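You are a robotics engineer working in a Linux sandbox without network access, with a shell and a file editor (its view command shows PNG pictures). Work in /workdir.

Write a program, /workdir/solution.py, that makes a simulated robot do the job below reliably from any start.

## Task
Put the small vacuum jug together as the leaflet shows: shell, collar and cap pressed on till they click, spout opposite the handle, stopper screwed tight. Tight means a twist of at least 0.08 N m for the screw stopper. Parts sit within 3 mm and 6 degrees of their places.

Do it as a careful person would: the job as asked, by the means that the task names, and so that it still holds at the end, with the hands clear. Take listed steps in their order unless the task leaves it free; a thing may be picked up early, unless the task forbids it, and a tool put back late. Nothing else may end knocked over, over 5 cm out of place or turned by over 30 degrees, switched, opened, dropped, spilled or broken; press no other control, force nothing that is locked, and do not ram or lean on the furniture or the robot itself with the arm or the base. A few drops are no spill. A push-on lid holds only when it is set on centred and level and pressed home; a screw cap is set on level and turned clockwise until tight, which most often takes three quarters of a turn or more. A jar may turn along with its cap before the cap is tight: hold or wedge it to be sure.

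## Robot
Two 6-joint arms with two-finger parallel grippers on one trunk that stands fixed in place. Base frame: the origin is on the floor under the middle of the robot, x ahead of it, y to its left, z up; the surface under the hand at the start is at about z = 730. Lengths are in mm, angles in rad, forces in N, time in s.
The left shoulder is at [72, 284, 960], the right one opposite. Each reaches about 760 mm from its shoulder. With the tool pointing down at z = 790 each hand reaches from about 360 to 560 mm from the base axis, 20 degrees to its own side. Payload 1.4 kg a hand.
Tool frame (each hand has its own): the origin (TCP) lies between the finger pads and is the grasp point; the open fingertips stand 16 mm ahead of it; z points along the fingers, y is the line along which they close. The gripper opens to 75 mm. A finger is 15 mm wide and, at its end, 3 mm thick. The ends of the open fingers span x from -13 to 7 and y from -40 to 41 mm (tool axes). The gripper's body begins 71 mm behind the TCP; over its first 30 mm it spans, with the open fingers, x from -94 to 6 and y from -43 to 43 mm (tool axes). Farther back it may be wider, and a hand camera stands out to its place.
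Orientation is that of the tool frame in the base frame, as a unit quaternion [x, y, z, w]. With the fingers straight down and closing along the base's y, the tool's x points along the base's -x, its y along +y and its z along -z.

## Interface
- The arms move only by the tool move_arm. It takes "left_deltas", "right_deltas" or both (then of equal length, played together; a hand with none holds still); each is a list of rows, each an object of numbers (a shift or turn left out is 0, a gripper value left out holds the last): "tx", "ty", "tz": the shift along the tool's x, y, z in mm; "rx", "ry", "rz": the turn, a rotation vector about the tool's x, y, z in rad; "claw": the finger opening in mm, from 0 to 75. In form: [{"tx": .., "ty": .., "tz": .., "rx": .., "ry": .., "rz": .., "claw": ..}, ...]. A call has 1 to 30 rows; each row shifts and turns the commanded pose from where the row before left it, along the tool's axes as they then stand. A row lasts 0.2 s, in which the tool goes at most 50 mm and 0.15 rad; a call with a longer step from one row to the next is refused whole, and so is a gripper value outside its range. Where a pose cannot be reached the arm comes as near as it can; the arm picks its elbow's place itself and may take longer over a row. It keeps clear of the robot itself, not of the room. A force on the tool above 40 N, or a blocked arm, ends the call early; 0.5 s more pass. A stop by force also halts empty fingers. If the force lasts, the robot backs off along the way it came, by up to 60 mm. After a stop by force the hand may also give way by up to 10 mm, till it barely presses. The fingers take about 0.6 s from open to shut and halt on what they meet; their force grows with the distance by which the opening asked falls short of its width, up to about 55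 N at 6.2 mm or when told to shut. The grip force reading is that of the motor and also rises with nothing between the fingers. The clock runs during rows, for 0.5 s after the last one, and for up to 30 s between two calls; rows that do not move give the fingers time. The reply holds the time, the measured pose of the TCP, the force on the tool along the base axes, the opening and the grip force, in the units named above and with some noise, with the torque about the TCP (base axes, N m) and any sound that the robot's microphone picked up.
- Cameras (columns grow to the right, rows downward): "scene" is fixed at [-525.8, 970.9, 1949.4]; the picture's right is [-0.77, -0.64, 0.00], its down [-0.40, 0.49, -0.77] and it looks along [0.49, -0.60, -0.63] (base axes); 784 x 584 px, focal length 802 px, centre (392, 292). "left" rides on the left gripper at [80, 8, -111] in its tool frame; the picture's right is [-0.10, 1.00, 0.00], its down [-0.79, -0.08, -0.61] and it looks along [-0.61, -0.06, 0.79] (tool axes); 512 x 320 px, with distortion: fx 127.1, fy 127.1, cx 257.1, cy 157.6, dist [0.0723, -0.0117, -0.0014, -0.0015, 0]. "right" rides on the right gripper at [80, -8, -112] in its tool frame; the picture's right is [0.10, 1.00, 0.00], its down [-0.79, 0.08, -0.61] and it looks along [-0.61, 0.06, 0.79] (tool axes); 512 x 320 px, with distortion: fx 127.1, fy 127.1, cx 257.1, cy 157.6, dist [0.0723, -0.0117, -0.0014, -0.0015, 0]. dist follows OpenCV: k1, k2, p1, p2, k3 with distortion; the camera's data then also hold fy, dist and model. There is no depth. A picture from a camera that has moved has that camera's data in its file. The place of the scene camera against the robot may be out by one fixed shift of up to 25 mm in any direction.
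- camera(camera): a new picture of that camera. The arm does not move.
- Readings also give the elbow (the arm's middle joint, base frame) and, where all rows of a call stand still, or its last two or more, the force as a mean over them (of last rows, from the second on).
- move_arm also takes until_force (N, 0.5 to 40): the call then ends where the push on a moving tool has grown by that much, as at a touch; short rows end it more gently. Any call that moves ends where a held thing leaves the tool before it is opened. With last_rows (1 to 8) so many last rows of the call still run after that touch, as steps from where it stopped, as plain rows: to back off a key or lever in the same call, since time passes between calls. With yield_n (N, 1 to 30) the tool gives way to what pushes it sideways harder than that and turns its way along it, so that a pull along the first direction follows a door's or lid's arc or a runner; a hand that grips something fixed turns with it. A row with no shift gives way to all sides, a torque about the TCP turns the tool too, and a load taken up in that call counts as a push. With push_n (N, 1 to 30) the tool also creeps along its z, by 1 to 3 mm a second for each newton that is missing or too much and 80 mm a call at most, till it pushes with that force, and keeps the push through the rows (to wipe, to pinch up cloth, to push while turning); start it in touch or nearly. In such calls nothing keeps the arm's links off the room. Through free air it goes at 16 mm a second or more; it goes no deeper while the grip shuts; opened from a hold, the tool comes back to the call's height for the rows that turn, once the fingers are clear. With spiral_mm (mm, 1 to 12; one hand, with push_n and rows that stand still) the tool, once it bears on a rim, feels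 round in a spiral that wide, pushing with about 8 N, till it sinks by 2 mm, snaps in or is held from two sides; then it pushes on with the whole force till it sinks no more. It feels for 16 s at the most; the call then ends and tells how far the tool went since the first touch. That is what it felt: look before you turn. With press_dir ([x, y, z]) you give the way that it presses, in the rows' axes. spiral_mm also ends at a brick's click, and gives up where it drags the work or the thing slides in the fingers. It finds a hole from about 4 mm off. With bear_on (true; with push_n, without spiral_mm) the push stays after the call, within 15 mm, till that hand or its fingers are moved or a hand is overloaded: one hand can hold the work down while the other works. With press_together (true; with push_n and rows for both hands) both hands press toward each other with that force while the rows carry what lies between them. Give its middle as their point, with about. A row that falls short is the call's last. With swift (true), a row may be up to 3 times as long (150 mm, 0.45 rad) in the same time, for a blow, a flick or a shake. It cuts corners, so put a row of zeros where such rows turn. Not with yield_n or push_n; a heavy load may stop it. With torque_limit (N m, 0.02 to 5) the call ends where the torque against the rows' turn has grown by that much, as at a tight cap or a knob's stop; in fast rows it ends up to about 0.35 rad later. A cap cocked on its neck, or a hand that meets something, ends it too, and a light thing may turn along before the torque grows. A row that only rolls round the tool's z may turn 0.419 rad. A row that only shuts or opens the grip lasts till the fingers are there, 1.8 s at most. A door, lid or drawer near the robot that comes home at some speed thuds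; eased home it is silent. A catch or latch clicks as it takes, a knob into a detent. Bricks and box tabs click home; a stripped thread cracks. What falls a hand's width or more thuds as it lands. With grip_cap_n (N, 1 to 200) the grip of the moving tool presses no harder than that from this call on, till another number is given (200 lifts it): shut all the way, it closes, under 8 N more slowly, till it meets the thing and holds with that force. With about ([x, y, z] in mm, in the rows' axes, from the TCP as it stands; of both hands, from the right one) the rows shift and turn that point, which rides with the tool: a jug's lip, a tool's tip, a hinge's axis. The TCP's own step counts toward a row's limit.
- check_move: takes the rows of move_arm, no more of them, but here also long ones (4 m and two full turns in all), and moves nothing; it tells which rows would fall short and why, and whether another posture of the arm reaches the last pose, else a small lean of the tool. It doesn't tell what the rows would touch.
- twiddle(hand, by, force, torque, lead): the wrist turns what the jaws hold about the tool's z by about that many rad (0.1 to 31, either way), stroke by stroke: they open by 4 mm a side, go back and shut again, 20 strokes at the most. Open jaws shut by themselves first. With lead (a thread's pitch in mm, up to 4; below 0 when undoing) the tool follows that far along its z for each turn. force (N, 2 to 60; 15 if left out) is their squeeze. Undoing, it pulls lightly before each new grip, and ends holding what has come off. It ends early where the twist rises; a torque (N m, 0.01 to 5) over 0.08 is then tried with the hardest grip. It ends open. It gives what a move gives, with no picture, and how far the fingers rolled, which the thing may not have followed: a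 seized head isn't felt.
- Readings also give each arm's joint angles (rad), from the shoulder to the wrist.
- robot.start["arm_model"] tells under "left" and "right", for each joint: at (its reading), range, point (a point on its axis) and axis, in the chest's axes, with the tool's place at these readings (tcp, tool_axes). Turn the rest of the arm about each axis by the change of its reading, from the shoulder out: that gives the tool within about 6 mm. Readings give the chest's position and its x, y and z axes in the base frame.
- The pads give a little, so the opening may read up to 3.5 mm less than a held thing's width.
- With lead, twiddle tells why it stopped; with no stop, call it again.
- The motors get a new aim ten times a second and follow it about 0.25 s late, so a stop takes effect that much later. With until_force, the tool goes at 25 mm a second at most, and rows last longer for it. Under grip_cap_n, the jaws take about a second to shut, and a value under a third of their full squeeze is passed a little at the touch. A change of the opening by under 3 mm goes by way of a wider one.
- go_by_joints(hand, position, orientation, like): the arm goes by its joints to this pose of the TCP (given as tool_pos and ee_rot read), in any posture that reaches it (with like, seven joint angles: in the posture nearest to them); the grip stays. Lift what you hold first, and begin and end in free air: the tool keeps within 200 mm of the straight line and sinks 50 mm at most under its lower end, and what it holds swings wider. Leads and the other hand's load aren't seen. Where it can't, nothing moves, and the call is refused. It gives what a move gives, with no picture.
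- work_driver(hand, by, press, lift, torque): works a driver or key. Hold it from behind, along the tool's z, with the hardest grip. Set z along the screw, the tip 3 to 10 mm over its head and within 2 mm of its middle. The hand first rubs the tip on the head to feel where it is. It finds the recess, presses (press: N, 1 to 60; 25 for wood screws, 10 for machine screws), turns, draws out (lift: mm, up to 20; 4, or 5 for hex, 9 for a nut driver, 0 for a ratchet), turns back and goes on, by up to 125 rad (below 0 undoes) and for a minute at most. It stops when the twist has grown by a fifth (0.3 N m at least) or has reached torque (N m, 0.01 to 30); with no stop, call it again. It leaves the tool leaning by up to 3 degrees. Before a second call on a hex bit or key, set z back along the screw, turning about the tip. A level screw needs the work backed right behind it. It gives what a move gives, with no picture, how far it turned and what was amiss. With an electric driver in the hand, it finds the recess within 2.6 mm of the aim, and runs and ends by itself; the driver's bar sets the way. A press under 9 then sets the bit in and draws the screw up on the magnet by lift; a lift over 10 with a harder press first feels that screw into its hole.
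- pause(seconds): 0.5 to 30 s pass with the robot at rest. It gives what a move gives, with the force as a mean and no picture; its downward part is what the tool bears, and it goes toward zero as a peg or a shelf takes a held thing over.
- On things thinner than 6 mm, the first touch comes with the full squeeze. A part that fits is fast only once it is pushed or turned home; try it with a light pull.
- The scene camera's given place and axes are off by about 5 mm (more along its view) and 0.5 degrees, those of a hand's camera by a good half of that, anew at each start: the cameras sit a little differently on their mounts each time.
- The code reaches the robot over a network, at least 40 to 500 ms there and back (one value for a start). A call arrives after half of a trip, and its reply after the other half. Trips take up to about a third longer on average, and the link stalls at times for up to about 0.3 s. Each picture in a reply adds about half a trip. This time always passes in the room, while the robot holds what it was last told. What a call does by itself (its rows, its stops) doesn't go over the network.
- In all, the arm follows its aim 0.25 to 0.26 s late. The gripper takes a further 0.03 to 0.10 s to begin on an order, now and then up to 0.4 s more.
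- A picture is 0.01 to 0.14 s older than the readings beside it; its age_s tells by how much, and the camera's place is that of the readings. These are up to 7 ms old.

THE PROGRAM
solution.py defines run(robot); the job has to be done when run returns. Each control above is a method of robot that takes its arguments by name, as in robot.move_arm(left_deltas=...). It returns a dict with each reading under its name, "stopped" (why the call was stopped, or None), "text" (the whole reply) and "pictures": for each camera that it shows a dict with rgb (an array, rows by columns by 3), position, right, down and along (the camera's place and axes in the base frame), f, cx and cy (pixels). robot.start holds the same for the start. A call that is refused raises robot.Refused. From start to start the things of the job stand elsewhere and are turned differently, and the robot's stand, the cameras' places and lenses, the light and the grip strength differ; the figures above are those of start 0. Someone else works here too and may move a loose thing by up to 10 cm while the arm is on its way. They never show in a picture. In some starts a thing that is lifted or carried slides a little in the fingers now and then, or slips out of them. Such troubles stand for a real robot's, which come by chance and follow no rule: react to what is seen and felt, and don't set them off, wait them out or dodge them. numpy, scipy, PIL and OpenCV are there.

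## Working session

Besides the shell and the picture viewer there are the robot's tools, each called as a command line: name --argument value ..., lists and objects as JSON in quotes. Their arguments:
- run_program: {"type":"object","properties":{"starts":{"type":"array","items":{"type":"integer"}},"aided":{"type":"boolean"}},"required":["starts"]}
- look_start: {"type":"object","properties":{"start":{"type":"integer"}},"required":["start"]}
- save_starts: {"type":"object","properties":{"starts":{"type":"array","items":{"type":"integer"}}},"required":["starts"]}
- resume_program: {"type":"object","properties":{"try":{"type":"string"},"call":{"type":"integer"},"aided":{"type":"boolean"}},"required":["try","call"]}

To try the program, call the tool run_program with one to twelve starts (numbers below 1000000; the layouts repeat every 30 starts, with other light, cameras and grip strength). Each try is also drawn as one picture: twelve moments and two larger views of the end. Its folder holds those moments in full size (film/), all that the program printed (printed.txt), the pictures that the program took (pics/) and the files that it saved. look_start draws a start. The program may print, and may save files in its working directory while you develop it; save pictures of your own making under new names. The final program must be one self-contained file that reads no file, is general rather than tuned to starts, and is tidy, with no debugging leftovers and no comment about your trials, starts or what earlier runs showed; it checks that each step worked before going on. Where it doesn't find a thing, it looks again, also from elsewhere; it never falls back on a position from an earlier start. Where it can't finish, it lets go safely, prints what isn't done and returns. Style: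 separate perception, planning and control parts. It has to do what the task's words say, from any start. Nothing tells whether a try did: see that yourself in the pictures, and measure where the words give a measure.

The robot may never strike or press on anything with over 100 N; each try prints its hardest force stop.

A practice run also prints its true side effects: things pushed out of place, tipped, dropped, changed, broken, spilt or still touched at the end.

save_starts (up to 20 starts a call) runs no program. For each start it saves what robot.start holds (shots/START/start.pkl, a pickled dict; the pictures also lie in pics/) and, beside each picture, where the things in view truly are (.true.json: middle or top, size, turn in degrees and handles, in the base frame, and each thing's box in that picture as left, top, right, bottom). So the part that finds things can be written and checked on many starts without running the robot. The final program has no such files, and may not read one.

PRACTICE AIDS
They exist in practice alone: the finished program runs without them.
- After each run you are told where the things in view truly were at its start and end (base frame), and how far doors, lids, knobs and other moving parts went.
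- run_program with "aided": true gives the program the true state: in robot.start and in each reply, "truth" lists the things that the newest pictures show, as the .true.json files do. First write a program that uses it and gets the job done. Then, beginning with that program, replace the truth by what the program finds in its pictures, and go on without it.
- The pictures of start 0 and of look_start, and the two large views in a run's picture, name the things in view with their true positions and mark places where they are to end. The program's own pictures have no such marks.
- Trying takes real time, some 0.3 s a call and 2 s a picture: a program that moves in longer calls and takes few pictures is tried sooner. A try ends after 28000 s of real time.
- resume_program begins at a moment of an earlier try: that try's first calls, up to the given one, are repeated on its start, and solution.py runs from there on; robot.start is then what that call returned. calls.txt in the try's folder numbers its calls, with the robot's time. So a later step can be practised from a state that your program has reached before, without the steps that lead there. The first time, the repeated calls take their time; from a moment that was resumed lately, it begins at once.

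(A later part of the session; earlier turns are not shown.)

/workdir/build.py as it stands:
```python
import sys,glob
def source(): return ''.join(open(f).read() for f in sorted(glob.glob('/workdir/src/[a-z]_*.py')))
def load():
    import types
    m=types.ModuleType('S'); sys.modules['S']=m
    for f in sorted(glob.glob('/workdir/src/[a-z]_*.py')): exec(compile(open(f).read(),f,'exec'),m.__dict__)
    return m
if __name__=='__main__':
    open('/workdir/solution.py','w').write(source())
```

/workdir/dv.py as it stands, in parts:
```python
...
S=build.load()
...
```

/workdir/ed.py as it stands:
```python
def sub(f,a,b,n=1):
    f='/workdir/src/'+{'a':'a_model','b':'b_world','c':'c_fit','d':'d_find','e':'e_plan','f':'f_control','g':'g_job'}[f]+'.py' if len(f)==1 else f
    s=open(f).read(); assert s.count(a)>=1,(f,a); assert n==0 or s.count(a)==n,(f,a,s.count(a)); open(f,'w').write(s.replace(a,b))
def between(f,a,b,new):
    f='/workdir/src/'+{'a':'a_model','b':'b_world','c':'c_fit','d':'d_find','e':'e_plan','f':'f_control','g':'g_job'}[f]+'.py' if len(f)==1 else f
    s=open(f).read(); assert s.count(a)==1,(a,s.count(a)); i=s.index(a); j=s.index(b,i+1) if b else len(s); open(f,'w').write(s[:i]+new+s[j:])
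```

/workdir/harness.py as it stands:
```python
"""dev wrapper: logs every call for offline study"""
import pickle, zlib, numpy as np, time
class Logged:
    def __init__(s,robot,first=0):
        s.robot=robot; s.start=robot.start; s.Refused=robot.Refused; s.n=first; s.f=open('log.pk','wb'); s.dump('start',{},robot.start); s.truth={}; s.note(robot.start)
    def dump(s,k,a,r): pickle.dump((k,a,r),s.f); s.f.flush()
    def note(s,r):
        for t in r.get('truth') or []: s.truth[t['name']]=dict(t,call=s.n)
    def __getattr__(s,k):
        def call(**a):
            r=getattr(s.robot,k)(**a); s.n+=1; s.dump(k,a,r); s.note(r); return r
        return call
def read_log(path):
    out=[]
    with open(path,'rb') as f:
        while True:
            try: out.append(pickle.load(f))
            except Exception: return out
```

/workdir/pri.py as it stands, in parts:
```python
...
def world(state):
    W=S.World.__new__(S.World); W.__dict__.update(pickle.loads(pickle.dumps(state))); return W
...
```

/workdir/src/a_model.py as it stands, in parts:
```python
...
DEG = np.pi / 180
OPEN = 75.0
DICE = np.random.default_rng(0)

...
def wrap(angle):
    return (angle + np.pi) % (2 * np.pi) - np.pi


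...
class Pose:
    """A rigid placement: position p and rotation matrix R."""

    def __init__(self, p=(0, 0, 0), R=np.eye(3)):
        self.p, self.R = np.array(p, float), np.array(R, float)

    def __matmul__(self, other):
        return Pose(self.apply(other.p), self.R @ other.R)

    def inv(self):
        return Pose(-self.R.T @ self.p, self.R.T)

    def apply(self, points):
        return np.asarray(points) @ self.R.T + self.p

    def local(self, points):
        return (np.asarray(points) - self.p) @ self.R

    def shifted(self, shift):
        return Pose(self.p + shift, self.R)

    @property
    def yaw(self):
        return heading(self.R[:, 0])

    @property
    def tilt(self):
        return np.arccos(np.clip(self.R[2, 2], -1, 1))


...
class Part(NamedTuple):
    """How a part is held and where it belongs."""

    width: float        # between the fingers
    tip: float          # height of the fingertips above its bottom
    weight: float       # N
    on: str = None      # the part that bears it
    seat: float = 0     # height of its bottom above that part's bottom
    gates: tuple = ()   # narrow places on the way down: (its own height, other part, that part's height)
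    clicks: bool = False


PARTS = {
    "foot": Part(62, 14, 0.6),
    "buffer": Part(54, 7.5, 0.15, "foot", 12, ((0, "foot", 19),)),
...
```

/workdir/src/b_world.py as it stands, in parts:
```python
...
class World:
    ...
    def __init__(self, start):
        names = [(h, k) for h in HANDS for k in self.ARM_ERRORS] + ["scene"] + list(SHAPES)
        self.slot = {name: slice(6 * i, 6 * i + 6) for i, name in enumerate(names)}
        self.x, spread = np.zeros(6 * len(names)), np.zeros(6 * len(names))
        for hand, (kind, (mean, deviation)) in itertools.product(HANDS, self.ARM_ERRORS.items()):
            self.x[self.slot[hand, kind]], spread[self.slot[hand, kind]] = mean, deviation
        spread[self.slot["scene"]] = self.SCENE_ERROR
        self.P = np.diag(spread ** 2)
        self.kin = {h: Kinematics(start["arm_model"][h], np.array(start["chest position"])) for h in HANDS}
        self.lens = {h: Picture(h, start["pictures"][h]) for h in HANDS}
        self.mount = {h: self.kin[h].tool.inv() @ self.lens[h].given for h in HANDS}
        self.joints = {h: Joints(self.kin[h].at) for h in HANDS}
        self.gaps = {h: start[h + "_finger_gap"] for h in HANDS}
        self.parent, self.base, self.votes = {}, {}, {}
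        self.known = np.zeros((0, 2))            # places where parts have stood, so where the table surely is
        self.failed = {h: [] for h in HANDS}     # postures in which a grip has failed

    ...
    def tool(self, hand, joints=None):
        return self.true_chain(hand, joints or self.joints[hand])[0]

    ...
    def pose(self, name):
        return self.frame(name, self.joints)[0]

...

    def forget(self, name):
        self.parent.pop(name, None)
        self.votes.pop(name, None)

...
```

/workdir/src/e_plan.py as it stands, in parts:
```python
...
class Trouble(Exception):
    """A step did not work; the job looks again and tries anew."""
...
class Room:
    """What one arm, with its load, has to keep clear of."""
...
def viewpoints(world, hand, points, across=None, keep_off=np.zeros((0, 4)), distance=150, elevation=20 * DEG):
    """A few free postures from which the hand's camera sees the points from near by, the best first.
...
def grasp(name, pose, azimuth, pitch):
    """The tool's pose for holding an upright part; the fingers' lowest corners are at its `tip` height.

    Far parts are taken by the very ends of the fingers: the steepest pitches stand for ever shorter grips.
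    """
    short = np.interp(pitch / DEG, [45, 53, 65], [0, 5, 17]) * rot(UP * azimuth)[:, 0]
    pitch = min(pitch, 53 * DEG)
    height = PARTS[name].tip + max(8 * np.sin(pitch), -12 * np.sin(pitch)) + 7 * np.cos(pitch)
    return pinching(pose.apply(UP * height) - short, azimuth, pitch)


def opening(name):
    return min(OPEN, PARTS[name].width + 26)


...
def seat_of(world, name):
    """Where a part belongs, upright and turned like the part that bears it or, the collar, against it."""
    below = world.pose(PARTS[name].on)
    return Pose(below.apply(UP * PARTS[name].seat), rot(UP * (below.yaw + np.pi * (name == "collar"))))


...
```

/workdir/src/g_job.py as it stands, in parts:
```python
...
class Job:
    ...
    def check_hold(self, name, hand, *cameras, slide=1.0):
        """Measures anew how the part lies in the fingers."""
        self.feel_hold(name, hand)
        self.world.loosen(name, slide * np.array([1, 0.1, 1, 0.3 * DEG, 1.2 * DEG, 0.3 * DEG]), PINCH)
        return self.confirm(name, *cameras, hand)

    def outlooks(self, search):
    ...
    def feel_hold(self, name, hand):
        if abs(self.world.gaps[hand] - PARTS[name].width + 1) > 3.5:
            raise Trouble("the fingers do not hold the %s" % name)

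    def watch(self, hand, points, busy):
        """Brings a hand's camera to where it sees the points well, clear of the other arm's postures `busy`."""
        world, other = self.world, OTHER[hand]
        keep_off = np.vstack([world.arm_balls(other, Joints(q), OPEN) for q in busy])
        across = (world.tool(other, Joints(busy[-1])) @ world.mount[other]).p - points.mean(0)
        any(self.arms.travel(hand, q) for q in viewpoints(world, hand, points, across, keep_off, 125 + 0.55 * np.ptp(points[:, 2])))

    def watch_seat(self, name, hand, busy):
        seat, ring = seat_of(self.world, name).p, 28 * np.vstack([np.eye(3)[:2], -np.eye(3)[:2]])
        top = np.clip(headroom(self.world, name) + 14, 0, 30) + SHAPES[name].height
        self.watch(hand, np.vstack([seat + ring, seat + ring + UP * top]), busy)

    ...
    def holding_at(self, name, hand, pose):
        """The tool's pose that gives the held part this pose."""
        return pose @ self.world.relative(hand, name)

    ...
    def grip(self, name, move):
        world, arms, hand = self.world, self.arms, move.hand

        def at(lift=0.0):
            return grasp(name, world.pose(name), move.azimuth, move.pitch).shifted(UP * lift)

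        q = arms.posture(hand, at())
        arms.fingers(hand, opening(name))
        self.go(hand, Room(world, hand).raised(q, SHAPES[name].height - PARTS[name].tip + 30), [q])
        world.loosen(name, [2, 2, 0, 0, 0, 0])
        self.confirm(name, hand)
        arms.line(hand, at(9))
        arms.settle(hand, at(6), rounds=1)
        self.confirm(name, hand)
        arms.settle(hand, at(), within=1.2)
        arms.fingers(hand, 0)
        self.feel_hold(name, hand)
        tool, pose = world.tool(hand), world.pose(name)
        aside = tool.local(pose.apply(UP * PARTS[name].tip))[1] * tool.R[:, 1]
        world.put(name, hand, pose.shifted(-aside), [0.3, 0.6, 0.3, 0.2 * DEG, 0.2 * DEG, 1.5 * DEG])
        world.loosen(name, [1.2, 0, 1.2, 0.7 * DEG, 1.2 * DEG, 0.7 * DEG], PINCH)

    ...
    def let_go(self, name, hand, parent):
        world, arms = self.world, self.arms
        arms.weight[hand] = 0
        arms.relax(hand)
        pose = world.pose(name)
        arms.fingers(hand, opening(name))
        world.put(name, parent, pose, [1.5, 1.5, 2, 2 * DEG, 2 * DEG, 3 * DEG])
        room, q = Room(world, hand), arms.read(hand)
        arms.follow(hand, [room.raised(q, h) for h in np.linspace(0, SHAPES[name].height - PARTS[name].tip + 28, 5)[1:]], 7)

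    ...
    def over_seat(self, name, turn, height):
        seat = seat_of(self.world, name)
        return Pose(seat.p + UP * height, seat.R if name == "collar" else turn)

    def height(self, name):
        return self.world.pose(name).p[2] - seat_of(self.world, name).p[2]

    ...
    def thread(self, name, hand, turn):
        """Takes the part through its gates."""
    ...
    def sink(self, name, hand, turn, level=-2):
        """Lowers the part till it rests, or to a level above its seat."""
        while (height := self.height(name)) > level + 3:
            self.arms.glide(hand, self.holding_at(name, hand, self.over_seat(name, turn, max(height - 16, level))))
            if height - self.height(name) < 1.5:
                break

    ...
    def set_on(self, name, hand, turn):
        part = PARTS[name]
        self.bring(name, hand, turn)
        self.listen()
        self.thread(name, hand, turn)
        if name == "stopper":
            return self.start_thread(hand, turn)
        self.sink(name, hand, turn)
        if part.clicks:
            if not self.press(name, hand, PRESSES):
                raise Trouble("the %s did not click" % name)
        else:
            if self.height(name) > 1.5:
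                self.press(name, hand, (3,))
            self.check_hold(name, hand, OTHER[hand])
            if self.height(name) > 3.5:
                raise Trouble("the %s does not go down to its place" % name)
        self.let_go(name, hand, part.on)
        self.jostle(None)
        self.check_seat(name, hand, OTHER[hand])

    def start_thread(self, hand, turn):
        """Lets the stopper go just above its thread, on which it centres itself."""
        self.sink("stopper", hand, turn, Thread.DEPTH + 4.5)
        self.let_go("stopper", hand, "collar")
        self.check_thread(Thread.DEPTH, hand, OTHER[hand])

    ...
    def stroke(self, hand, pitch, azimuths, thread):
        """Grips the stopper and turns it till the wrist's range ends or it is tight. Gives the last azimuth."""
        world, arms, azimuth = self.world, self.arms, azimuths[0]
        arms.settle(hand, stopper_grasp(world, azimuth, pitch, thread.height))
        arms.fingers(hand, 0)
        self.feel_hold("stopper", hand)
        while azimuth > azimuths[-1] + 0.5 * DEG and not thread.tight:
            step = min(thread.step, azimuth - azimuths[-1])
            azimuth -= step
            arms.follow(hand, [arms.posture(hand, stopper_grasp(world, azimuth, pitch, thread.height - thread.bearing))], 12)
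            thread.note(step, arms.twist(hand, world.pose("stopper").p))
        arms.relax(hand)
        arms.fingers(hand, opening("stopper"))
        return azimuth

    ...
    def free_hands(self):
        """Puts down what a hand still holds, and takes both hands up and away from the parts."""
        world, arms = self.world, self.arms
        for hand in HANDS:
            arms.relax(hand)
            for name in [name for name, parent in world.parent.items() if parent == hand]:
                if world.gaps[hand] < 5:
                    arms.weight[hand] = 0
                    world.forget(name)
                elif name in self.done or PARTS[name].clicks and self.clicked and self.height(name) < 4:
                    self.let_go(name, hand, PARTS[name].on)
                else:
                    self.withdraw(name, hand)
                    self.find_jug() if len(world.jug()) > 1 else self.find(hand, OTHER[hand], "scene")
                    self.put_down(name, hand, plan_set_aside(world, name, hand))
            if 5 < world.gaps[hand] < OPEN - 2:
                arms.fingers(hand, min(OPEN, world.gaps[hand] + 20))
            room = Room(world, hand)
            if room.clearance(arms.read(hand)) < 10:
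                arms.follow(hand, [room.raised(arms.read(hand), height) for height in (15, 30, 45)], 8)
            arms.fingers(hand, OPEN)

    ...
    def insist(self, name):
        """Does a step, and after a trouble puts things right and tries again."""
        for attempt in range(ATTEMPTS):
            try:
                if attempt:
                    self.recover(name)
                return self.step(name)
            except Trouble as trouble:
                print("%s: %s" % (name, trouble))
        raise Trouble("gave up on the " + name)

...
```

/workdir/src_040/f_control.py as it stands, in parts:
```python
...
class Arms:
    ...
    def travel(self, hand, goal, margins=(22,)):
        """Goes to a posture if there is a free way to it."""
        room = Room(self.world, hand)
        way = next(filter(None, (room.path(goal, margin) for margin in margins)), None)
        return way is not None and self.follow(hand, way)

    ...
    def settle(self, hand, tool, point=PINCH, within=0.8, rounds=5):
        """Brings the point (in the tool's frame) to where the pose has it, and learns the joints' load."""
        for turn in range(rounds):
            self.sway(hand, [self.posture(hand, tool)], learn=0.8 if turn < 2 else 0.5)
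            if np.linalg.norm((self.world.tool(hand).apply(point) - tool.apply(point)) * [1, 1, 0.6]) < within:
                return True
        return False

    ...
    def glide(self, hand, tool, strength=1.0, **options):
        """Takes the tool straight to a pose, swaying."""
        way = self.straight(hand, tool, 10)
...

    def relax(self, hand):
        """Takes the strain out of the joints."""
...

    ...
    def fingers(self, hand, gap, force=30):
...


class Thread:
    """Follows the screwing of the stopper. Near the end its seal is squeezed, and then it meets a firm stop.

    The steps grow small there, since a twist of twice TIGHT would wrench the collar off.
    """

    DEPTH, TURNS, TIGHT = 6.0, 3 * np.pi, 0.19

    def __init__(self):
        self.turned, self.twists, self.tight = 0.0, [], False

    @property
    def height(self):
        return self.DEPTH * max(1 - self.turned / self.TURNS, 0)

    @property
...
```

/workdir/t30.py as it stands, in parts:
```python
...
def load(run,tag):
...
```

```bash
cd /workdir && awk '/#TRY/{n++} n==2||n==3' runs/043_start29/out.txt | grep -v STATE | sed -n '20,62p' | cut -c1-170
```

```text
[64] fingers r [683.3 12.6 748.8] F [8.0 4.5 0.1] gap 62.4  
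[64] #shut tip at 8.4 gap 62.4
[65]  r [674.9 8.5 755.7] F [-1.3 -0.8 -4.3] gap 62.4  
[66]   look right foot 0.68/0.9  pinch[-1.7 -1.3 18.8] | true [672.0 11.0] z731-761 t3 err [4.5 -1.4 0.9]
[67]  r [671.3 6.6 768.8] F [5.6 2.7 -4.2] gap 62.4  
[68]  r [672.3 7.3 748.4] F [-0.4 -0.3 0.2] gap 62.4  
[69]  r [666.3 4.3 756.9] F [9.4 6.0 -4.9] gap 62.4  
[70]  r [666.8 4.8 746.7] F [-0.3 0.4 3.9] gap 62.4  
[71]   look right foot 0.50/0.9  pinch[-1.6 -1.2 19.6] | true [664.0 8.0] z730-753 t0 err [4.6 -2.2 -2.0]
[71] #HELD  foot(664,8 z730-753 y-99 t0)
[72] put_down/go/travel r [682.9 14.1 794.6] F [-11.9 -6.1 -1.0] gap 62.4  
[73]   look right foot 0.78/0.9  pinch[-0.6 -0.4 18.5] | true [680.0 18.0] z773-808 t4 err [3.7 -2.3 -0.8]
[73] #FAIL a pose is out of the right arm's reach  foot(680,18 z773-808 y-99 t4)
[74] recover/free_hands/relax l [274.5 481.9 1101.4] F [0.8 0.3 0.9] gap 74.9  
[75] recover/free_hands/fingers l [274.4 481.9 1101.4] F [-0.2 0.8 1.5] gap 74.9  
[76] recover/free_hands/relax r [680.4 13.8 792.5] F [-2.4 -1.2 -1.3] gap 62.4  
[77]   look right foot 0.79/0.9  pinch[-0.6 -0.4 18.5] | true [677.0 16.0] z769-801 t3 err [3.9 -1.6 -0.7]
[78] put_down/go/travel r [644.6 -48.2 753.1] F [10.6 5.0 -4.4] gap 62.4  
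[79]   look right foot 0.58/0.9  pinch[-1.4 -1.0 17.6] | true [643.0 -46.0] z730-761 t3 err [4.5 -1.7 3.2]
[80] put_down/settle/sway r [648.6 -42.7 749.4] F [-3.0 -2.1 -1.4] gap 62.4  
[81] put_down/settle/sway r [648.1 -44.9 748.6] F [1.3 0.3 -2.2] gap 62.4  
[82] put_down/settle/sway r [653.7 -44.2 759.3] F [-3.8 -2.0 -1.4] gap 62.4  
[83] put_down/glide/sway r [652.1 -45.2 749.2] F [-7.8 -3.4 -1.2] gap 62.4  
[84] put_down/glide/sway r [652.9 -44.3 748.4] F [-0.8 0.2 0.4] gap 62.4  
[85] put_down/let_go/relax r [652.6 -44.4 748.4] F [-2.6 -1.8 -1.7] gap 62.4  
[86] put_down/let_go/fingers r [652.8 -44.6 748.7] F [-1.9 -2.4 -1.3] gap 74.6  
[87] free_hands/put_down/let_go r [656.8 -42.3 792.8] F [0.5 -0.3 -2.9] gap 74.9  
[88]   look right foot 0.74/1.0 line 0.00/0.3  | true [651.0 -42.0] z730-753 t0 err [3.2 -2.1 -0.5]
[89] recover/free_hands/fingers r [657.0 -42.4 793.0] F [0.6 0.7 -3.1] gap 74.9  
[90]   look right foot 0.71/1.0  | true [651.0 -42.0] z730-753 t0 err [3.3 -2.8 -0.6]
[90] #recovered foo:4 buf:4 lin:3 she:3 sea:3 col:3 inf:3 sto:2 cap:3
[90] #TRY foot 49 <function light at 0x7f9ac8893240>
[91] fingers r [657.4 -42.8 793.9] F [0.7 0.0 -3.1] gap 74.9  
[92] go/travel r [650.9 -44.4 799.1] F [0.3 0.6 2.3] gap 74.9  
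[93]   look right foot 0.62/1.0  | true [651.0 -42.0] z730-753 t0 err [1.9 -3.8 -0.7]
[94] line r [651.4 -44.9 776.0] F [-1.2 -0.8 2.6] gap 74.9  
[95] settle/sway r [655.6 -45.3 774.0] F [3.8 1.9 -0.7] gap 74.9  
[96]   look right foot 0.57/1.0  | true [651.0 -42.0] z730-753 t0 err [2.2 -3.7 -0.7]
[97] settle/sway r [652.5 -47.3 762.9] F [0.4 0.2 0.4] gap 74.9  
[98] settle/sway r [654.1 -43.8 761.2] F [0.3 0.7 1.9] gap 74.9  
[99] settle/sway r [651.6 -44.5 761.0] F [-1.2 -1.4 2.0] gap 74.9  
[100] settle/sway r [651.8 -47.1 760.6] F [-1.6 -0.3 2.7] gap 74.9  
[101] settle/sway r [653.2 -46.1 759.7] F [1.5 1.0 3.4] gap 74.9  
```

```bash
cd /workdir && cat t14.py; python t14.py 043_start29 0 0 230 collar | cut -c1-200 | head; grep -E "^\[(20[0-9]|21[0-9]|22[0-3])\]" runs/043_start29/out.txt | cut -c1-120 | head -5
```

```text
"""truth changes: python t14.py RUN FIRST FROM TO names..."""
import sys
from harness import read_log
from geo import NAMES
L=read_log(f'runs/{sys.argv[1]}/log.pk'); first,a,b=map(int,sys.argv[2:5]); names=sys.argv[5:]; last={}
for i,(k,_,r) in enumerate(L):
    c=i+first; o=''
    for t in r.get('truth') or []:
        n=NAMES.get(t['name'])
        if n in names:
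            v='%s(%d,%d z%d-%d y%d t%d)'%(n[:4],*t['centre'][:2],*t['foot_top_z'],t['yaw'],t['tilt'])
            if last.get(n)!=v and a<=c<=b: o+=' '+v
            if c>=a: last[n]=v
    h=[l for l in r['text'].splitlines() if l.startswith('heard')]
    if a<=c<=b and (o or h): print(c,o,*h)
0  coll(511,-128 z730-771 y93 t0)
97  coll(510,-128 z730-771 y93 t0)
98  coll(511,-126 z728-775 y93 t4)
99  coll(510,-128 z730-771 y93 t0)
100  coll(509,-129 z730-771 y93 t0)
101  coll(509,-127 z728-776 y94 t4)
103  coll(509,-127 z728-776 y94 t5)
107  coll(509,-127 z730-771 y95 t0)
118  coll(510,-127 z730-771 y95 t0)
120  coll(513,-125 z727-779 y95 t8)
[200] dip r [633.6 -4.1 758.3] F [-3.4 -1.6 4.0] gap 20.5  
[200] #dip tip at 17.8
[201] dip r [633.6 -4.1 758.1] F [-0.3 -1.0 1.9] gap 20.5  
[201] #dip tip at 17.6
[202] dip r [632.6 -4.7 754.3] F [-5.6 -2.7 3.2] gap 20.5  
```

```bash
cd /workdir && OMP_NUM_THREADS=1 python - <<'E'
from dv import *
import glob
A=[]
for f in sorted(glob.glob('runs/040_*/state_pre_*.pk')):
    d,arms,n=pickle.load(open(f,'rb'))
    for h in S.HANDS: A.append(arms['load'][h]/S.DEG)
A=np.array(A); A=A[np.abs(A).sum(1)>0]; print(len(A),A.mean(0),A.std(0),np.abs(A).max(0),np.percentile(np.abs(A),90,axis=0))
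for f in sorted(glob.glob('runs/040_*/state_t*.pk'))[::3]:
    d,arms,n=pickle.load(open(f,'rb')); print(f[9:],arms['load']['left']/S.DEG,arms['load']['right']/S.DEG)
E
```

```text
77 [ 0.03 -0.2  -0.31 -0.07 -0.01  0.01] [0.21 0.24 0.3  0.48 0.14 0.15] [1.33 1.22 1.58 1.48 0.35 0.71] [0.11 0.42 0.57 0.64 0.24 0.2 ]
start103/state_trouble.pk [0. 0. 0. 0. 0. 0.] [0. 0. 0. 0. 0. 0.]
start106/state_t271.pk [ 0.02  0.04 -0.4   0.09  0.1  -0.1 ] [ 0.09 -0.41  0.16 -0.36 -0.01  0.15]
start106/state_t344.pk [ 0.02  0.04 -0.4   0.09  0.1  -0.1 ] [ 0.09 -0.41  0.16 -0.36 -0.01  0.15]
start106/state_trouble.pk [ 0.02  0.04 -0.4   0.09  0.1  -0.1 ] [ 0.09 -0.41  0.16 -0.36 -0.01  0.15]
start111/state_t165.pk [ 0.11 -0.27 -0.01 -0.54 -0.12  0.29] [0. 0. 0. 0. 0. 0.]
start111/state_t207.pk [ 0.11 -0.27 -0.01 -0.54 -0.12  0.29] [0. 0. 0. 0. 0. 0.]
start111/state_trouble.pk [ 0.11 -0.27 -0.01 -0.54 -0.12  0.29] [0. 0. 0. 0. 0. 0.]
start112/state_t61.pk [0. 0. 0. 0. 0. 0.] [ 0.02 -0.23 -0.17  0.2   0.05 -0.01]
start112/state_t96.pk [0. 0. 0. 0. 0. 0.] [-0.07 -0.22 -0.28 -0.17 -0.06  0.1 ]
start96/state_t274.pk [-0.03 -0.24 -0.03 -0.21  0.01 -0.  ] [ 0.04 -0.38 -0.08 -0.17  0.16  0.05]
start96/state_t307.pk [-0.03 -0.24 -0.03 -0.21  0.01 -0.  ] [ 0.04 -0.38 -0.08 -0.17  0.16  0.05]
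```

```bash
cd /workdir && grep -E "#stroke" runs/040_start109/out.txt | cut -c1-250; a=$(grep "#stroke" runs/040_start109/out.txt | sed -n 2p | grep -oE "^\[[0-9]+" | tr -d '['); python t14.py 040_start109 0 $a $((a+24)) foot shell stopper | cut -c1-150; awk -v a=$a '{n=substr($1,2)+0} n>a+3&&n<a+24' runs/040_start109/out.txt | grep stroke/ | cut -c1-130
```

```text
[350] #stroke turned 159 13 10 7 10 9 8 6 9 11 6 8 10 11 9 False  shel(453,271 z742-890 y-121 t0) coll(437,244 z876-917 y-122 t0) stop(441,251 z913-940 y-48 t0)
[373] #stroke turned 320 11 9 7 10 6 8 6 7 8 8 12 7 4 8 False  shel(452,271 z742-890 y-122 t0) coll(436,244 z876-917 y-123 t0) stop(441,252 z912-939 y152 t0)
[399] #stroke turned 480 12 10 10 9 6 9 9 3 7 6 6 8 6 7 False  shel(461,251 z742-890 y160 t0) coll(432,261 z876-917 y159 t0) stop(440,258 z911-938 y-8 t0)
[464] #stroke turned 625 5 8 12 3 8 6 10 9 6 6 7 9 12 9 6 7 9 10 5 10 10 8 5 7 12 9 8 8 7 9 5 10 12 17 15 16 19 14 19 17 21 18 21 22 21 23 19 21 20 23 19 25 20 22 30 True  shel(461,250 z742-890 y159 t0) coll(433,262 z876-917 y157 t0) stop(441,258 z90
373  foot(441,252 z730-753 y101 t0) shel(452,271 z742-890 y-122 t0) stop(441,252 z912-939 y152 t0)
383  stop(440,252 z912-939 y152 t0)
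384  foot(441,252 z730-754 y101 t0) shel(452,271 z742-891 y-122 t0) stop(440,252 z912-939 y140 t0)
385  foot(437,251 z730-754 y97 t0) shel(450,269 z742-891 y-126 t0) stop(437,252 z912-939 y128 t0)
386  foot(441,252 z730-754 y85 t0) shel(457,267 z742-891 y-138 t0) stop(440,253 z912-939 y116 t0)
387  foot(439,254 z730-753 y74 t0) shel(458,266 z742-890 y-148 t0) stop(439,254 z911-938 y104 t0)
388  foot(439,253 z730-753 y65 t0) shel(459,262 z742-890 y-158 t0) stop(439,254 z911-939 y92 t0)
389  foot(438,254 z730-754 y53 t0) shel(460,258 z742-891 y-170 t0) stop(439,254 z912-939 y80 t0)
390  foot(439,254 z730-754 y44 t0) shel(461,254 z742-891 y-179 t0) stop(439,255 z911-939 y68 t0)
391  foot(438,255 z730-754 y36 t0) shel(461,252 z742-891 y173 t0) stop(439,255 z911-939 y56 t0)
392  foot(439,258 z730-753 y28 t0) shel(461,252 z742-890 y165 t0) stop(440,258 z911-939 y44 t0)
393  foot(441,259 z730-753 y23 t0) shel(461,251 z742-891 y160 t0) stop(441,258 z911-939 y33 t0)
394  foot(441,259 z730-753 y22 t0) shel(462,251 z742-891 y160 t0) stop(441,258 z911-938 y20 t0)
395  stop(441,258 z911-938 y9 t0)
396  foot(441,259 z730-754 y22 t0) stop(441,258 z911-938 y-3 t0)
397  foot(440,258 z730-754 y23 t0) stop(441,258 z911-938 y-8 t0)
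[378] stroke/settle/sway l  off[0.2 0.0 2.7] lean[-1.1 -0.7] F [-2.0 0.1 -1.2] gap 74.8  
[379] stroke/settle/sway l  off[0.2 0.0 2.7] lean[-1.1 -0.7] F [-0.7 0.7 -0.7] gap 74.8  
[380] stroke/settle/sway l  off[0.2 0.0 2.7] lean[-1.1 -0.7] F [0.8 0.7 -0.6] gap 74.8  
[381] stroke/settle/sway l  off[0.2 0.0 2.7] lean[-1.1 -0.7] F [1.8 -0.3 0.9] gap 74.8  
[382] stroke/settle/sway l  off[0.2 0.0 2.7] lean[-1.1 -0.7] F [-1.3 0.7 -1.6] gap 74.8  
[383] screw/stroke/fingers l  off[0.2 0.0 2.7] lean[-1.1 -0.7] F [-1.1 -0.1 -0.5] gap 52.6  
```

```bash
cd /workdir && python - <<'E'
from ed import *
sub('a','''    clicks: bool = False
''','''    clicks: bool = False
    aside: float = 0    # how far from its axis it is held
''')
sub('a','"foot": Part(62, 14, 0.6),','"foot": Part(3, 14.5, 0.6, aside=47.5),')
sub('e','''    short = np.interp(pitch / DEG, [45, 53, 65], [0, 5, 17]) * rot(UP * azimuth)[:, 0]
''','''    shift = rot(UP * azimuth) @ [-np.interp(pitch / DEG, [45, 53, 65], [0, 5, 17]), PARTS[name].aside, 0]
''')
sub('e','pose.apply(UP * height) - short,','pose.apply(UP * height) + shift,')
sub('e','PARTS[name].width + 26)','PARTS[name].width + (16 if PARTS[name].aside else 26))')
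sub('f','''        room = Room(self.world, hand)
        way = next(''','''        room, self.load[hand] = Room(self.world, hand), np.clip(self.load[hand], -0.5 * DEG, 0.5 * DEG)
        way = next(''')
between('f','''    @property
    def bearing''','''    @property
    def step''','')
sub('g','''        if abs(self.world.gaps[hand] - PARTS[name].width + 1) > 3.5:''','''        if self.world.gaps[hand] < SHUT or abs(self.world.gaps[hand] - PARTS[name].width + 1) > 3.5:''')
sub('a','OPEN = 75.0\n','OPEN, SHUT = 75.0, 1.0\n')
sub('g','if world.gaps[hand] < 5:','if world.gaps[hand] < SHUT:')
sub('g','if 5 < world.gaps[hand] < OPEN - 2:\n                arms.fingers(hand, min(OPEN, world.gaps[hand] + 20))','if SHUT < world.gaps[hand] < OPEN - 2:\n                arms.fingers(hand, min(OPEN, world.gaps[hand] + 16))')
sub('g','''        aside = tool.local(pose.apply(UP * PARTS[name].tip))[1] * tool.R[:, 1]
''','''        aside = (tool.local(pose.apply(UP * PARTS[name].tip))[1] + PARTS[name].aside) * tool.R[:, 1]
''')
sub('g','''        arms.settle(hand, at(), within=1.2)
        arms.fingers(hand, 0)
        self.feel_hold(name, hand)
''','''        world.failed[hand].append(q)
        if not arms.settle(hand, at(), within=1.2) and np.linalg.norm(world.tool(hand).apply(PINCH) - at().apply(PINCH)) > 5:
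            raise Trouble("the hand does not get to the %s" % name)
        arms.fingers(hand, 0)
        self.feel_hold(name, hand)
''')
sub('b',"# postures in which a grip has failed","# postures of the grips that did not get the present step done")
sub('g','''        for attempt in range(ATTEMPTS):
''','''        self.world.failed = {hand: [] for hand in HANDS}
        for attempt in range(ATTEMPTS):
''')
sub('g','''        self.feel_hold("stopper", hand)
        while''','''        self.feel_hold("stopper", hand)
        arms.weight[hand] = -thread.BEARING
        while''')
sub('g','thread.height - thread.bearing))], 12)','thread.height - 1))], 12)')
sub('g','''        arms.relax(hand)
        arms.fingers(hand, opening("stopper"))
        return azimuth''','''        arms.weight[hand] = 0
        arms.relax(hand)
        arms.fingers(hand, opening("stopper"))
        return azimuth''')
sub('f','''    The steps grow small there, since a twist of twice TIGHT would wrench the collar off.
    """

    DEPTH, TURNS, TIGHT = 6.0, 3 * np.pi, 0.19''','''    The steps grow small there, since a twist of twice TIGHT would wrench the collar off.
    The hand bears down with BEARING newtons, so that the table holds the jug.
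    """

    DEPTH, TURNS, TIGHT, BEARING = 6.0, 3 * np.pi, 0.19, 5.0''')
E
for s in 104 106 107 108 109 110 96; do echo "$s shell: $(sed -n '/MOVE shell/,/DONE shell/p' runs/040_start$s/out.txt | grep -oE 'yaw -?[0-9]+ err -?[0-9.]+' | awk '{printf "%s ",$4}') | collar: $(sed -n '/MOVE collar/,/DONE collar/p' runs/040_start$s/out.txt | grep -E 'yaw -?[0-9]+ err' | sed -E 's/.*look (.).*yaw (-?[0-9]+) err (-?[0-9.]+).*/\1\2:\3/' | tr '\n' ' ')"; c=$(grep "DONE collar" runs/040_start$s/out.txt | grep -oE "[0-9]+" | head -1); python t14.py 040_start$s 0 $((c-22)) $c shell collar | sed -E 's/\(-?[0-9]+,-?[0-9]+ z[0-9-]+//g; s/ t[0-9]+\)//g' | tr '\n' ';' | cut -c1-420; echo; done
```

```text
104 shell: 1.4 1.4 1.3 1.3 1.4 -3.1 -2.7 -0.4 -0.6  | collar: r61:0.1 r61:0.1 r61:0.3 r-45:0.5 r-47:0.8 l-47:0.6 l-47:0.6 l-47:1.1 r-87:0.7 l-87:0.9 r-87:0.5 l-87:0.5 l-87:-0.1 r-87:0.2 
227  shel y-87 coll y-47;229  coll y-87;230  coll y-87;232  coll y-87;233  coll y-87;234  coll y-87;237  coll y-87;238  coll y-87;239  coll y-87;240  coll y-87;241  coll y-87;242  coll y-87;244  coll y-87 heard: snap;246  coll y-87;

106 shell: -0.7 -0.6 0.8 -0.0 0.0 0.5 0.6 -0.1 -0.3  | collar: r-28:0.7 r-28:0.7 r-28:0.6 l54:4.0 r54:3.4 l55:3.6 r55:3.7 r55:1.6 l55:1.2 
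185  shel y60 coll y-28;186  coll y54;187  coll y54;190  coll y55;193  coll y55;194  coll y55;195  coll y55;196  coll y55;197  coll y55;198  coll y55;199  coll y55;200  coll y55;202  coll y55 heard: snap;

107 shell: 1.4 1.3 0.9 -3.7 -3.3 -3.3 -3.2 -2.4 -1.6  | collar: r24:-0.5 r24:-0.5 r24:-0.9 l20:-0.5 r20:-0.5 l20:-0.7 r20:-0.6 l20:-0.7 r20:-0.6 l20:-0.9 r20:-1.3 l21:-2.1 r21:-2.3 r21:-0.3 l21:-0.6 
189  shel y18 coll y20;190  coll y20;191  coll y20;193  coll y20;194  coll y20;197  coll y20;198  coll y20;199  coll y20;200  coll y21;203  coll y21;204  coll y21;206  coll y21 heard: snap;208  coll y21;

108 shell: 2.1 2.0 1.1 1.3 0.6 0.8 0.8 0.5 0.5 0.3 0.1  | collar: l97:-0.2 l97:-0.2 l96:0.2 r105:0.3 l105:-0.1 r105:-0.4 l105:-0.5 r105:-0.2 l105:-0.4 l103:-0.9 r103:-1.0 
238  shel y105 coll y105;239  coll y105;241  coll y105;242  coll y105;243  coll y105;244  coll y105;245  coll y105;248  coll y104;249  coll y104;250  coll y104;251  coll y103;252  coll y103;253  coll y103;254  coll y103;255  shel y105 coll y103 heard: snap;256  coll y103;257  shel y105 coll y103;

109 shell: 0.5 0.5 0.5 0.1 -0.1 0.3 0.4 0.3 0.4 -0.8 -0.6 0.1 0.0  | collar: l172:-0.1 l172:-0.0 l172:0.8 r-121:0.8 l-121:1.1 r-121:1.3 l-121:1.4 l-121:1.1 r-121:1.1 
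205  shel y-119 coll y-121;207  coll y-121;208  coll y-121;211  coll y-121;212  coll y-121;213  coll y-121;214  coll y-121;215  coll y-121;216  coll y-121;217  coll y-121;218  coll y-121;219  coll y-121;220  coll y-121;221  coll y-121;222  shel y-119 coll y-121 heard: snap;224  shel y-119 coll y-121;

110 shell: 0.3 0.3 0.4 1.5 1.0 1.5 1.4 0.3 -0.4  | collar: l-75:0.5 l-75:0.5 l-75:-0.6 r-74:-0.5 l-74:-0.6 r-76:1.6 l-76:1.7 l-76:1.5 r-76:1.8 
174  shel y-74 coll y-75;175  coll y-74;176  coll y-74;179  coll y-76;182  coll y-76;183  coll y-76;184  coll y-77;185  coll y-76;186  coll y-77;187  coll y-76;188  coll y-76;189  coll y-76;190  shel y-74 coll y-76 heard: snap;191  coll y-76;193  shel y-74 coll y-76;

96 shell: 1.1 1.1 1.4 1.7 1.9 2.2 2.1 1.9 3.0  | collar: l-158:0.5 l-158:0.5 l-158:0.8 r147:0.4 l147:0.4 r148:-0.2 l148:-0.1 l149:0.5 r149:-0.2 
203  shel y148 coll y147;206  coll y148;209  coll y149;210  coll y149;211  coll y149;212  coll y149;213  coll y149;214  coll y149;215  coll y149;216  coll y149;217  coll y149;218  coll y149;219  coll y149;220  coll y149 heard: snap;
```

```bash
cd /workdir && sed -n '/MOVE collar/,/DONE collar/p' runs/040_start106/out.txt | grep look | cut -c1-170; ls runs/040_start106/pics | sed -n '1,3p'; cat t13.py | head -20; ls runs/040_start106 | grep -c o_
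```

```text
[177]   look right coll 0.73/1.0  | true [423.0 -209.0] z730-771 t0 err [-8.6 1.4 0.3] yaw -28 err 0.7
[180]   look right coll 0.66/1.0  | true [423.0 -209.0] z730-771 t0 err [-8.6 1.3 0.3] yaw -28 err 0.7
[184]   look right coll 0.59/1.0  pinch[-0.1 0.2 30.8] | true [422.0 -210.0] z756-797 t0 err [-8.3 0.9 -0.4] yaw -28 err 0.6
[188]   look left shel 0.71/0.7 foot 0.96/0.2 seal 0.89/0.5 coll 0.74/0.8 cap 0.00/0.3  off[-0.2 -0.5 36.1] lean[-0.2 1.0] pinch[1.0 0.1 32.3] | true [361.0 63.0] z912-95
[189]   look right shel 0.70/0.7 coll 0.53/1.0  off[-1.2 0.3 35.7] lean[-0.1 0.8] pinch[0.9 -0.2 32.4] | true [361.0 63.0] z912-954 t1 err [-7.3 2.4 -0.8] yaw 54 err 3.4
[191]   look left shel 0.72/0.7 foot 0.99/0.2 seal 0.84/0.3 coll 0.68/0.8 cap 0.00/0.3  off[-0.2 4.1 31.0] lean[-0.5 -0.6] pinch[0.6 -0.1 31.2] | true [361.0 67.0] z907-9
[192]   look right shel 0.71/0.7 coll 0.42/1.0  off[-0.6 4.8 31.2] lean[-0.5 -0.7] pinch[0.9 -0.1 31.6] | true [361.0 67.0] z907-949 t1 err [-6.9 2.5 -0.1] yaw 55 err 3.7
[206]   look right shel 0.74/0.5 coll 0.66/0.8  off[-0.5 -0.1 -0.5] lean[0.3 -0.3] | true [362.0 62.0] z876-917 t0 err [-7.4 2.7 -0.8] yaw 55 err 1.6
[207]   look left shel 0.71/0.6 foot 0.99/0.2 coll 0.80/1.0  off[-0.2 0.0 0.0] lean[0.1 -0.2] | true [362.0 62.0] z876-917 t0 err [-7.0 2.7 -0.4] yaw 55 err 1.2
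000_left.json
000_left.png
000_right.json
"""crops of overlays + raw around the held part: python t13.py RUN call[,u,v,half]..."""
import sys,glob,cv2,numpy as np
from devlib import sheet
run=sys.argv[1]; ims=[]
for spec in sys.argv[2:]:
    a=list(map(int,spec.split(','))); f=glob.glob(f'runs/{run}/o_{a[0]:03d}_*.jpg')[0]; im=cv2.imread(f)[...,::-1]
    if len(a)>1:
        u,v,h=[3*x for x in a[1:]]; im=cv2.resize(im[max(v-h,0):v+h,max(u-h,0):u+h],(480,480),interpolation=cv2.INTER_CUBIC)
    else: im=cv2.resize(im,(768,480),interpolation=cv2.INTER_AREA)
    ims.append(np.ascontiguousarray(im))
sheet(ims,min(3 if ims[0].shape[1]==480 else 2,len(ims)),'v/a.png')
121
```

```bash
cd /workdir && rm -f v/a.png; python t13.py 040_start106 184,257,130,55 189,257,130,55 192,257,130,55; python t14.py 040_start106 0 182 190 collar
```

```text
182  coll(422,-209 z730-771 y-28 t0)
183  coll(422,-210 z756-797 y-28 t0)
185  coll(423,-209 z758-799 y-28 t0)
186  coll(361,63 z911-953 y54 t1)
187  coll(361,63 z912-954 y54 t1)
190  coll(361,67 z907-949 y55 t1)
```

View /workdir/v/a.png

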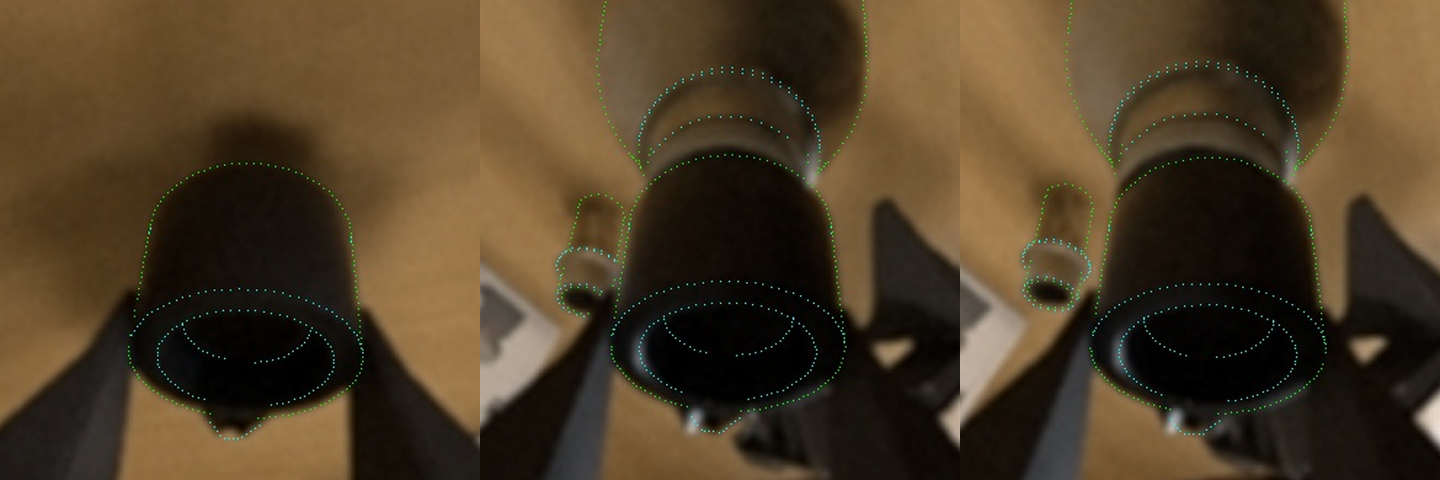

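```bash
cd /workdir && python - <<'E'
from ed import *
sub('b','''    def forget(self, name):''','''    def loosen_turn(self, name, spread):
        """Allows for a turn of the part about its own axis."""
        twist = np.r_[0, 0, 0, spread * self.base[name].R[:, 2]]
        self.P[self.slot[name], self.slot[name]] += np.outer(twist, twist)

    def forget(self, name):''')
sub('g','''0.3 * DEG, 1.2 * DEG, 0.3 * DEG]), PINCH)
''','''0.3 * DEG, 1.2 * DEG, 0.3 * DEG]), PINCH)
        self.world.loosen_turn(name, slide * 1.3 * DEG)
''')
sub('g','''    def watch(self, hand, points, busy):''','''    def watch(self, hand, points, busy, elevation):''')
sub('g','''        any(self.arms.travel(hand, q) for q in viewpoints(world, hand, points, across, keep_off, 125 + 0.55 * np.ptp(points[:, 2])))''',
'''        distance = 125 + 0.55 * np.ptp(points[:, 2])
        any(self.arms.travel(hand, q) for q in viewpoints(world, hand, points, across, keep_off, distance, elevation))''')
sub('g','seat + ring + UP * top]), busy)','seat + ring + UP * top]), busy, (35 if name == "collar" else 20) * DEG)')
sub('g','''        self.sink(name, hand, turn)
        if part.clicks:
''','''        self.sink(name, hand, turn)
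        if name == "collar":
            self.aim_spout(hand)
        if part.clicks:
''')
sub('g','''    def start_thread(self''','''    def aim_spout(self, hand):
        """Turns the collar, which lies loose on the neck, till its spout is opposite the handle."""
        for _ in range(3):
            self.check_hold("collar", hand, OTHER[hand])
            if self.clicked or abs(wrap(self.world.pose("collar").yaw - seat_of(self.world, "collar").yaw)) < 1.5 * DEG:
                return
            self.arms.glide(hand, self.holding_at("collar", hand, self.over_seat("collar", None, self.height("collar"))))

    def start_thread(self''')
E
sed -n '/^\[12[0-9]\]/p' runs/035_start5/out.txt | cut -c1-160 | tail -8; python t14.py 035_start5 0 120 140 shell; python t14.py 033_start2 0 50 70 liner; python t14.py 040_start109 0 236 250 infuser; for r in 035_start5 033_start2 040_start109; do grep -B3 "left the tool" runs/$r/out.txt | head -4| cut -c1-150; done
```

```text
[124] take/fingers l [534.0 395.4 877.6] F [-3.9 -0.5 -0.7] gap 50.3  
[125] take l [533.5 395.3 902.0] F [0.0 -0.6 -5.3] gap 50.3  
[126]   look left shel 0.69/1.0  pinch[0.3 0.3 148.1] | true [540.0 373.0] z752-902 t1 err [0.2 2.1 0.3] yaw 113 err 0.4
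[127] bring/go/travel l [529.8 394.4 1033.7] F [1.8 0.6 2.6] gap 21.8 STOP stopped in row 8 (left hand): the held thing left the tool; the commanded pose is now
[128] go/travel/take_over l [531.9 395.1 1034.9] F [-0.9 0.3 -2.4] gap 0.0  
[128] trouble the left arm was stopped on its way
[128] TROUBLE the left arm was stopped on its way  shel(641,368 z681-856 y44 t94)
[128] STATE trouble t=318 cpu=26 rss=274
120  shel(542,374 z730-878 y113 t0)
125  shel(540,373 z752-902 y113 t1)
127  shel(650,376 z695-850 y45 t94)
128  shel(641,368 z681-856 y44 t94)
50  line(405,164 z730-880 y-150 t0)
55  line(406,164 z758-908 y-150 t0)
57  line(410,159 z730-880 y-150 t0)
236  infu(625,-119 z730-811 y68 t1)
237  infu(627,-118 z755-836 y68 t1)
239  infu(627,-118 z757-838 y68 t1)
240  infu(570,-32 z730-810 y84 t0)
[124] take/fingers l [534.0 395.4 877.6] F [-3.9 -0.5 -0.7] gap 50.3  
[125] take l [533.5 395.3 902.0] F [0.0 -0.6 -5.3] gap 50.3  
[126]   look left shel 0.69/1.0  pinch[0.3 0.3 148.1] | true [540.0 373.0] z752-902 t1 err [0.2 2.1 0.3] yaw 113 err 0.4
[127] bring/go/travel l [529.8 394.4 1033.7] F [1.8 0.6 2.6] gap 21.8 STOP stopped in row 8 (left hand): the held thing left the tool; the commanded p
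[54] take/fingers l [404.6 165.1 861.7] F [3.4 -0.5 0.1] gap 42.6  
[55] take l [404.9 165.1 890.6] F [0.3 0.0 -3.9] gap 42.6  
[56]   look left foot 0.89/0.9 buff 0.99/0.6 line 0.74/1.0  pinch[0.1 0.4 132.0] | true [406.0 164.0] z758-908 t0 err [-0.3 0.4 0.4]
[57] bring/go/travel l [389.6 121.9 934.3] F [4.3 -1.8 1.3] gap 13.0 STOP stopped in row 8 (left hand): the held thing left the tool; the commanded po
[237] insist/step/take r [615.6 -121.0 836.2] F [-0.2 0.1 -3.1] gap 30.8  
[238]   look right infu 0.76/1.0  pinch[-3.5 0.4 80.2] | true [627.0 -118.0] z755-836 t1 err [-7.2 -2.4 0.1]
[239] go/park/travel l [272.4 478.1 1093.9] F [2.4 0.9 2.8] gap 75.0  
[240] put_down/go/travel r [485.0 48.9 839.7] F [-4.8 -4.2 0.6] gap 0.0 STOP stopped in row 9 (right hand): the held thing left the tool; the commande
```

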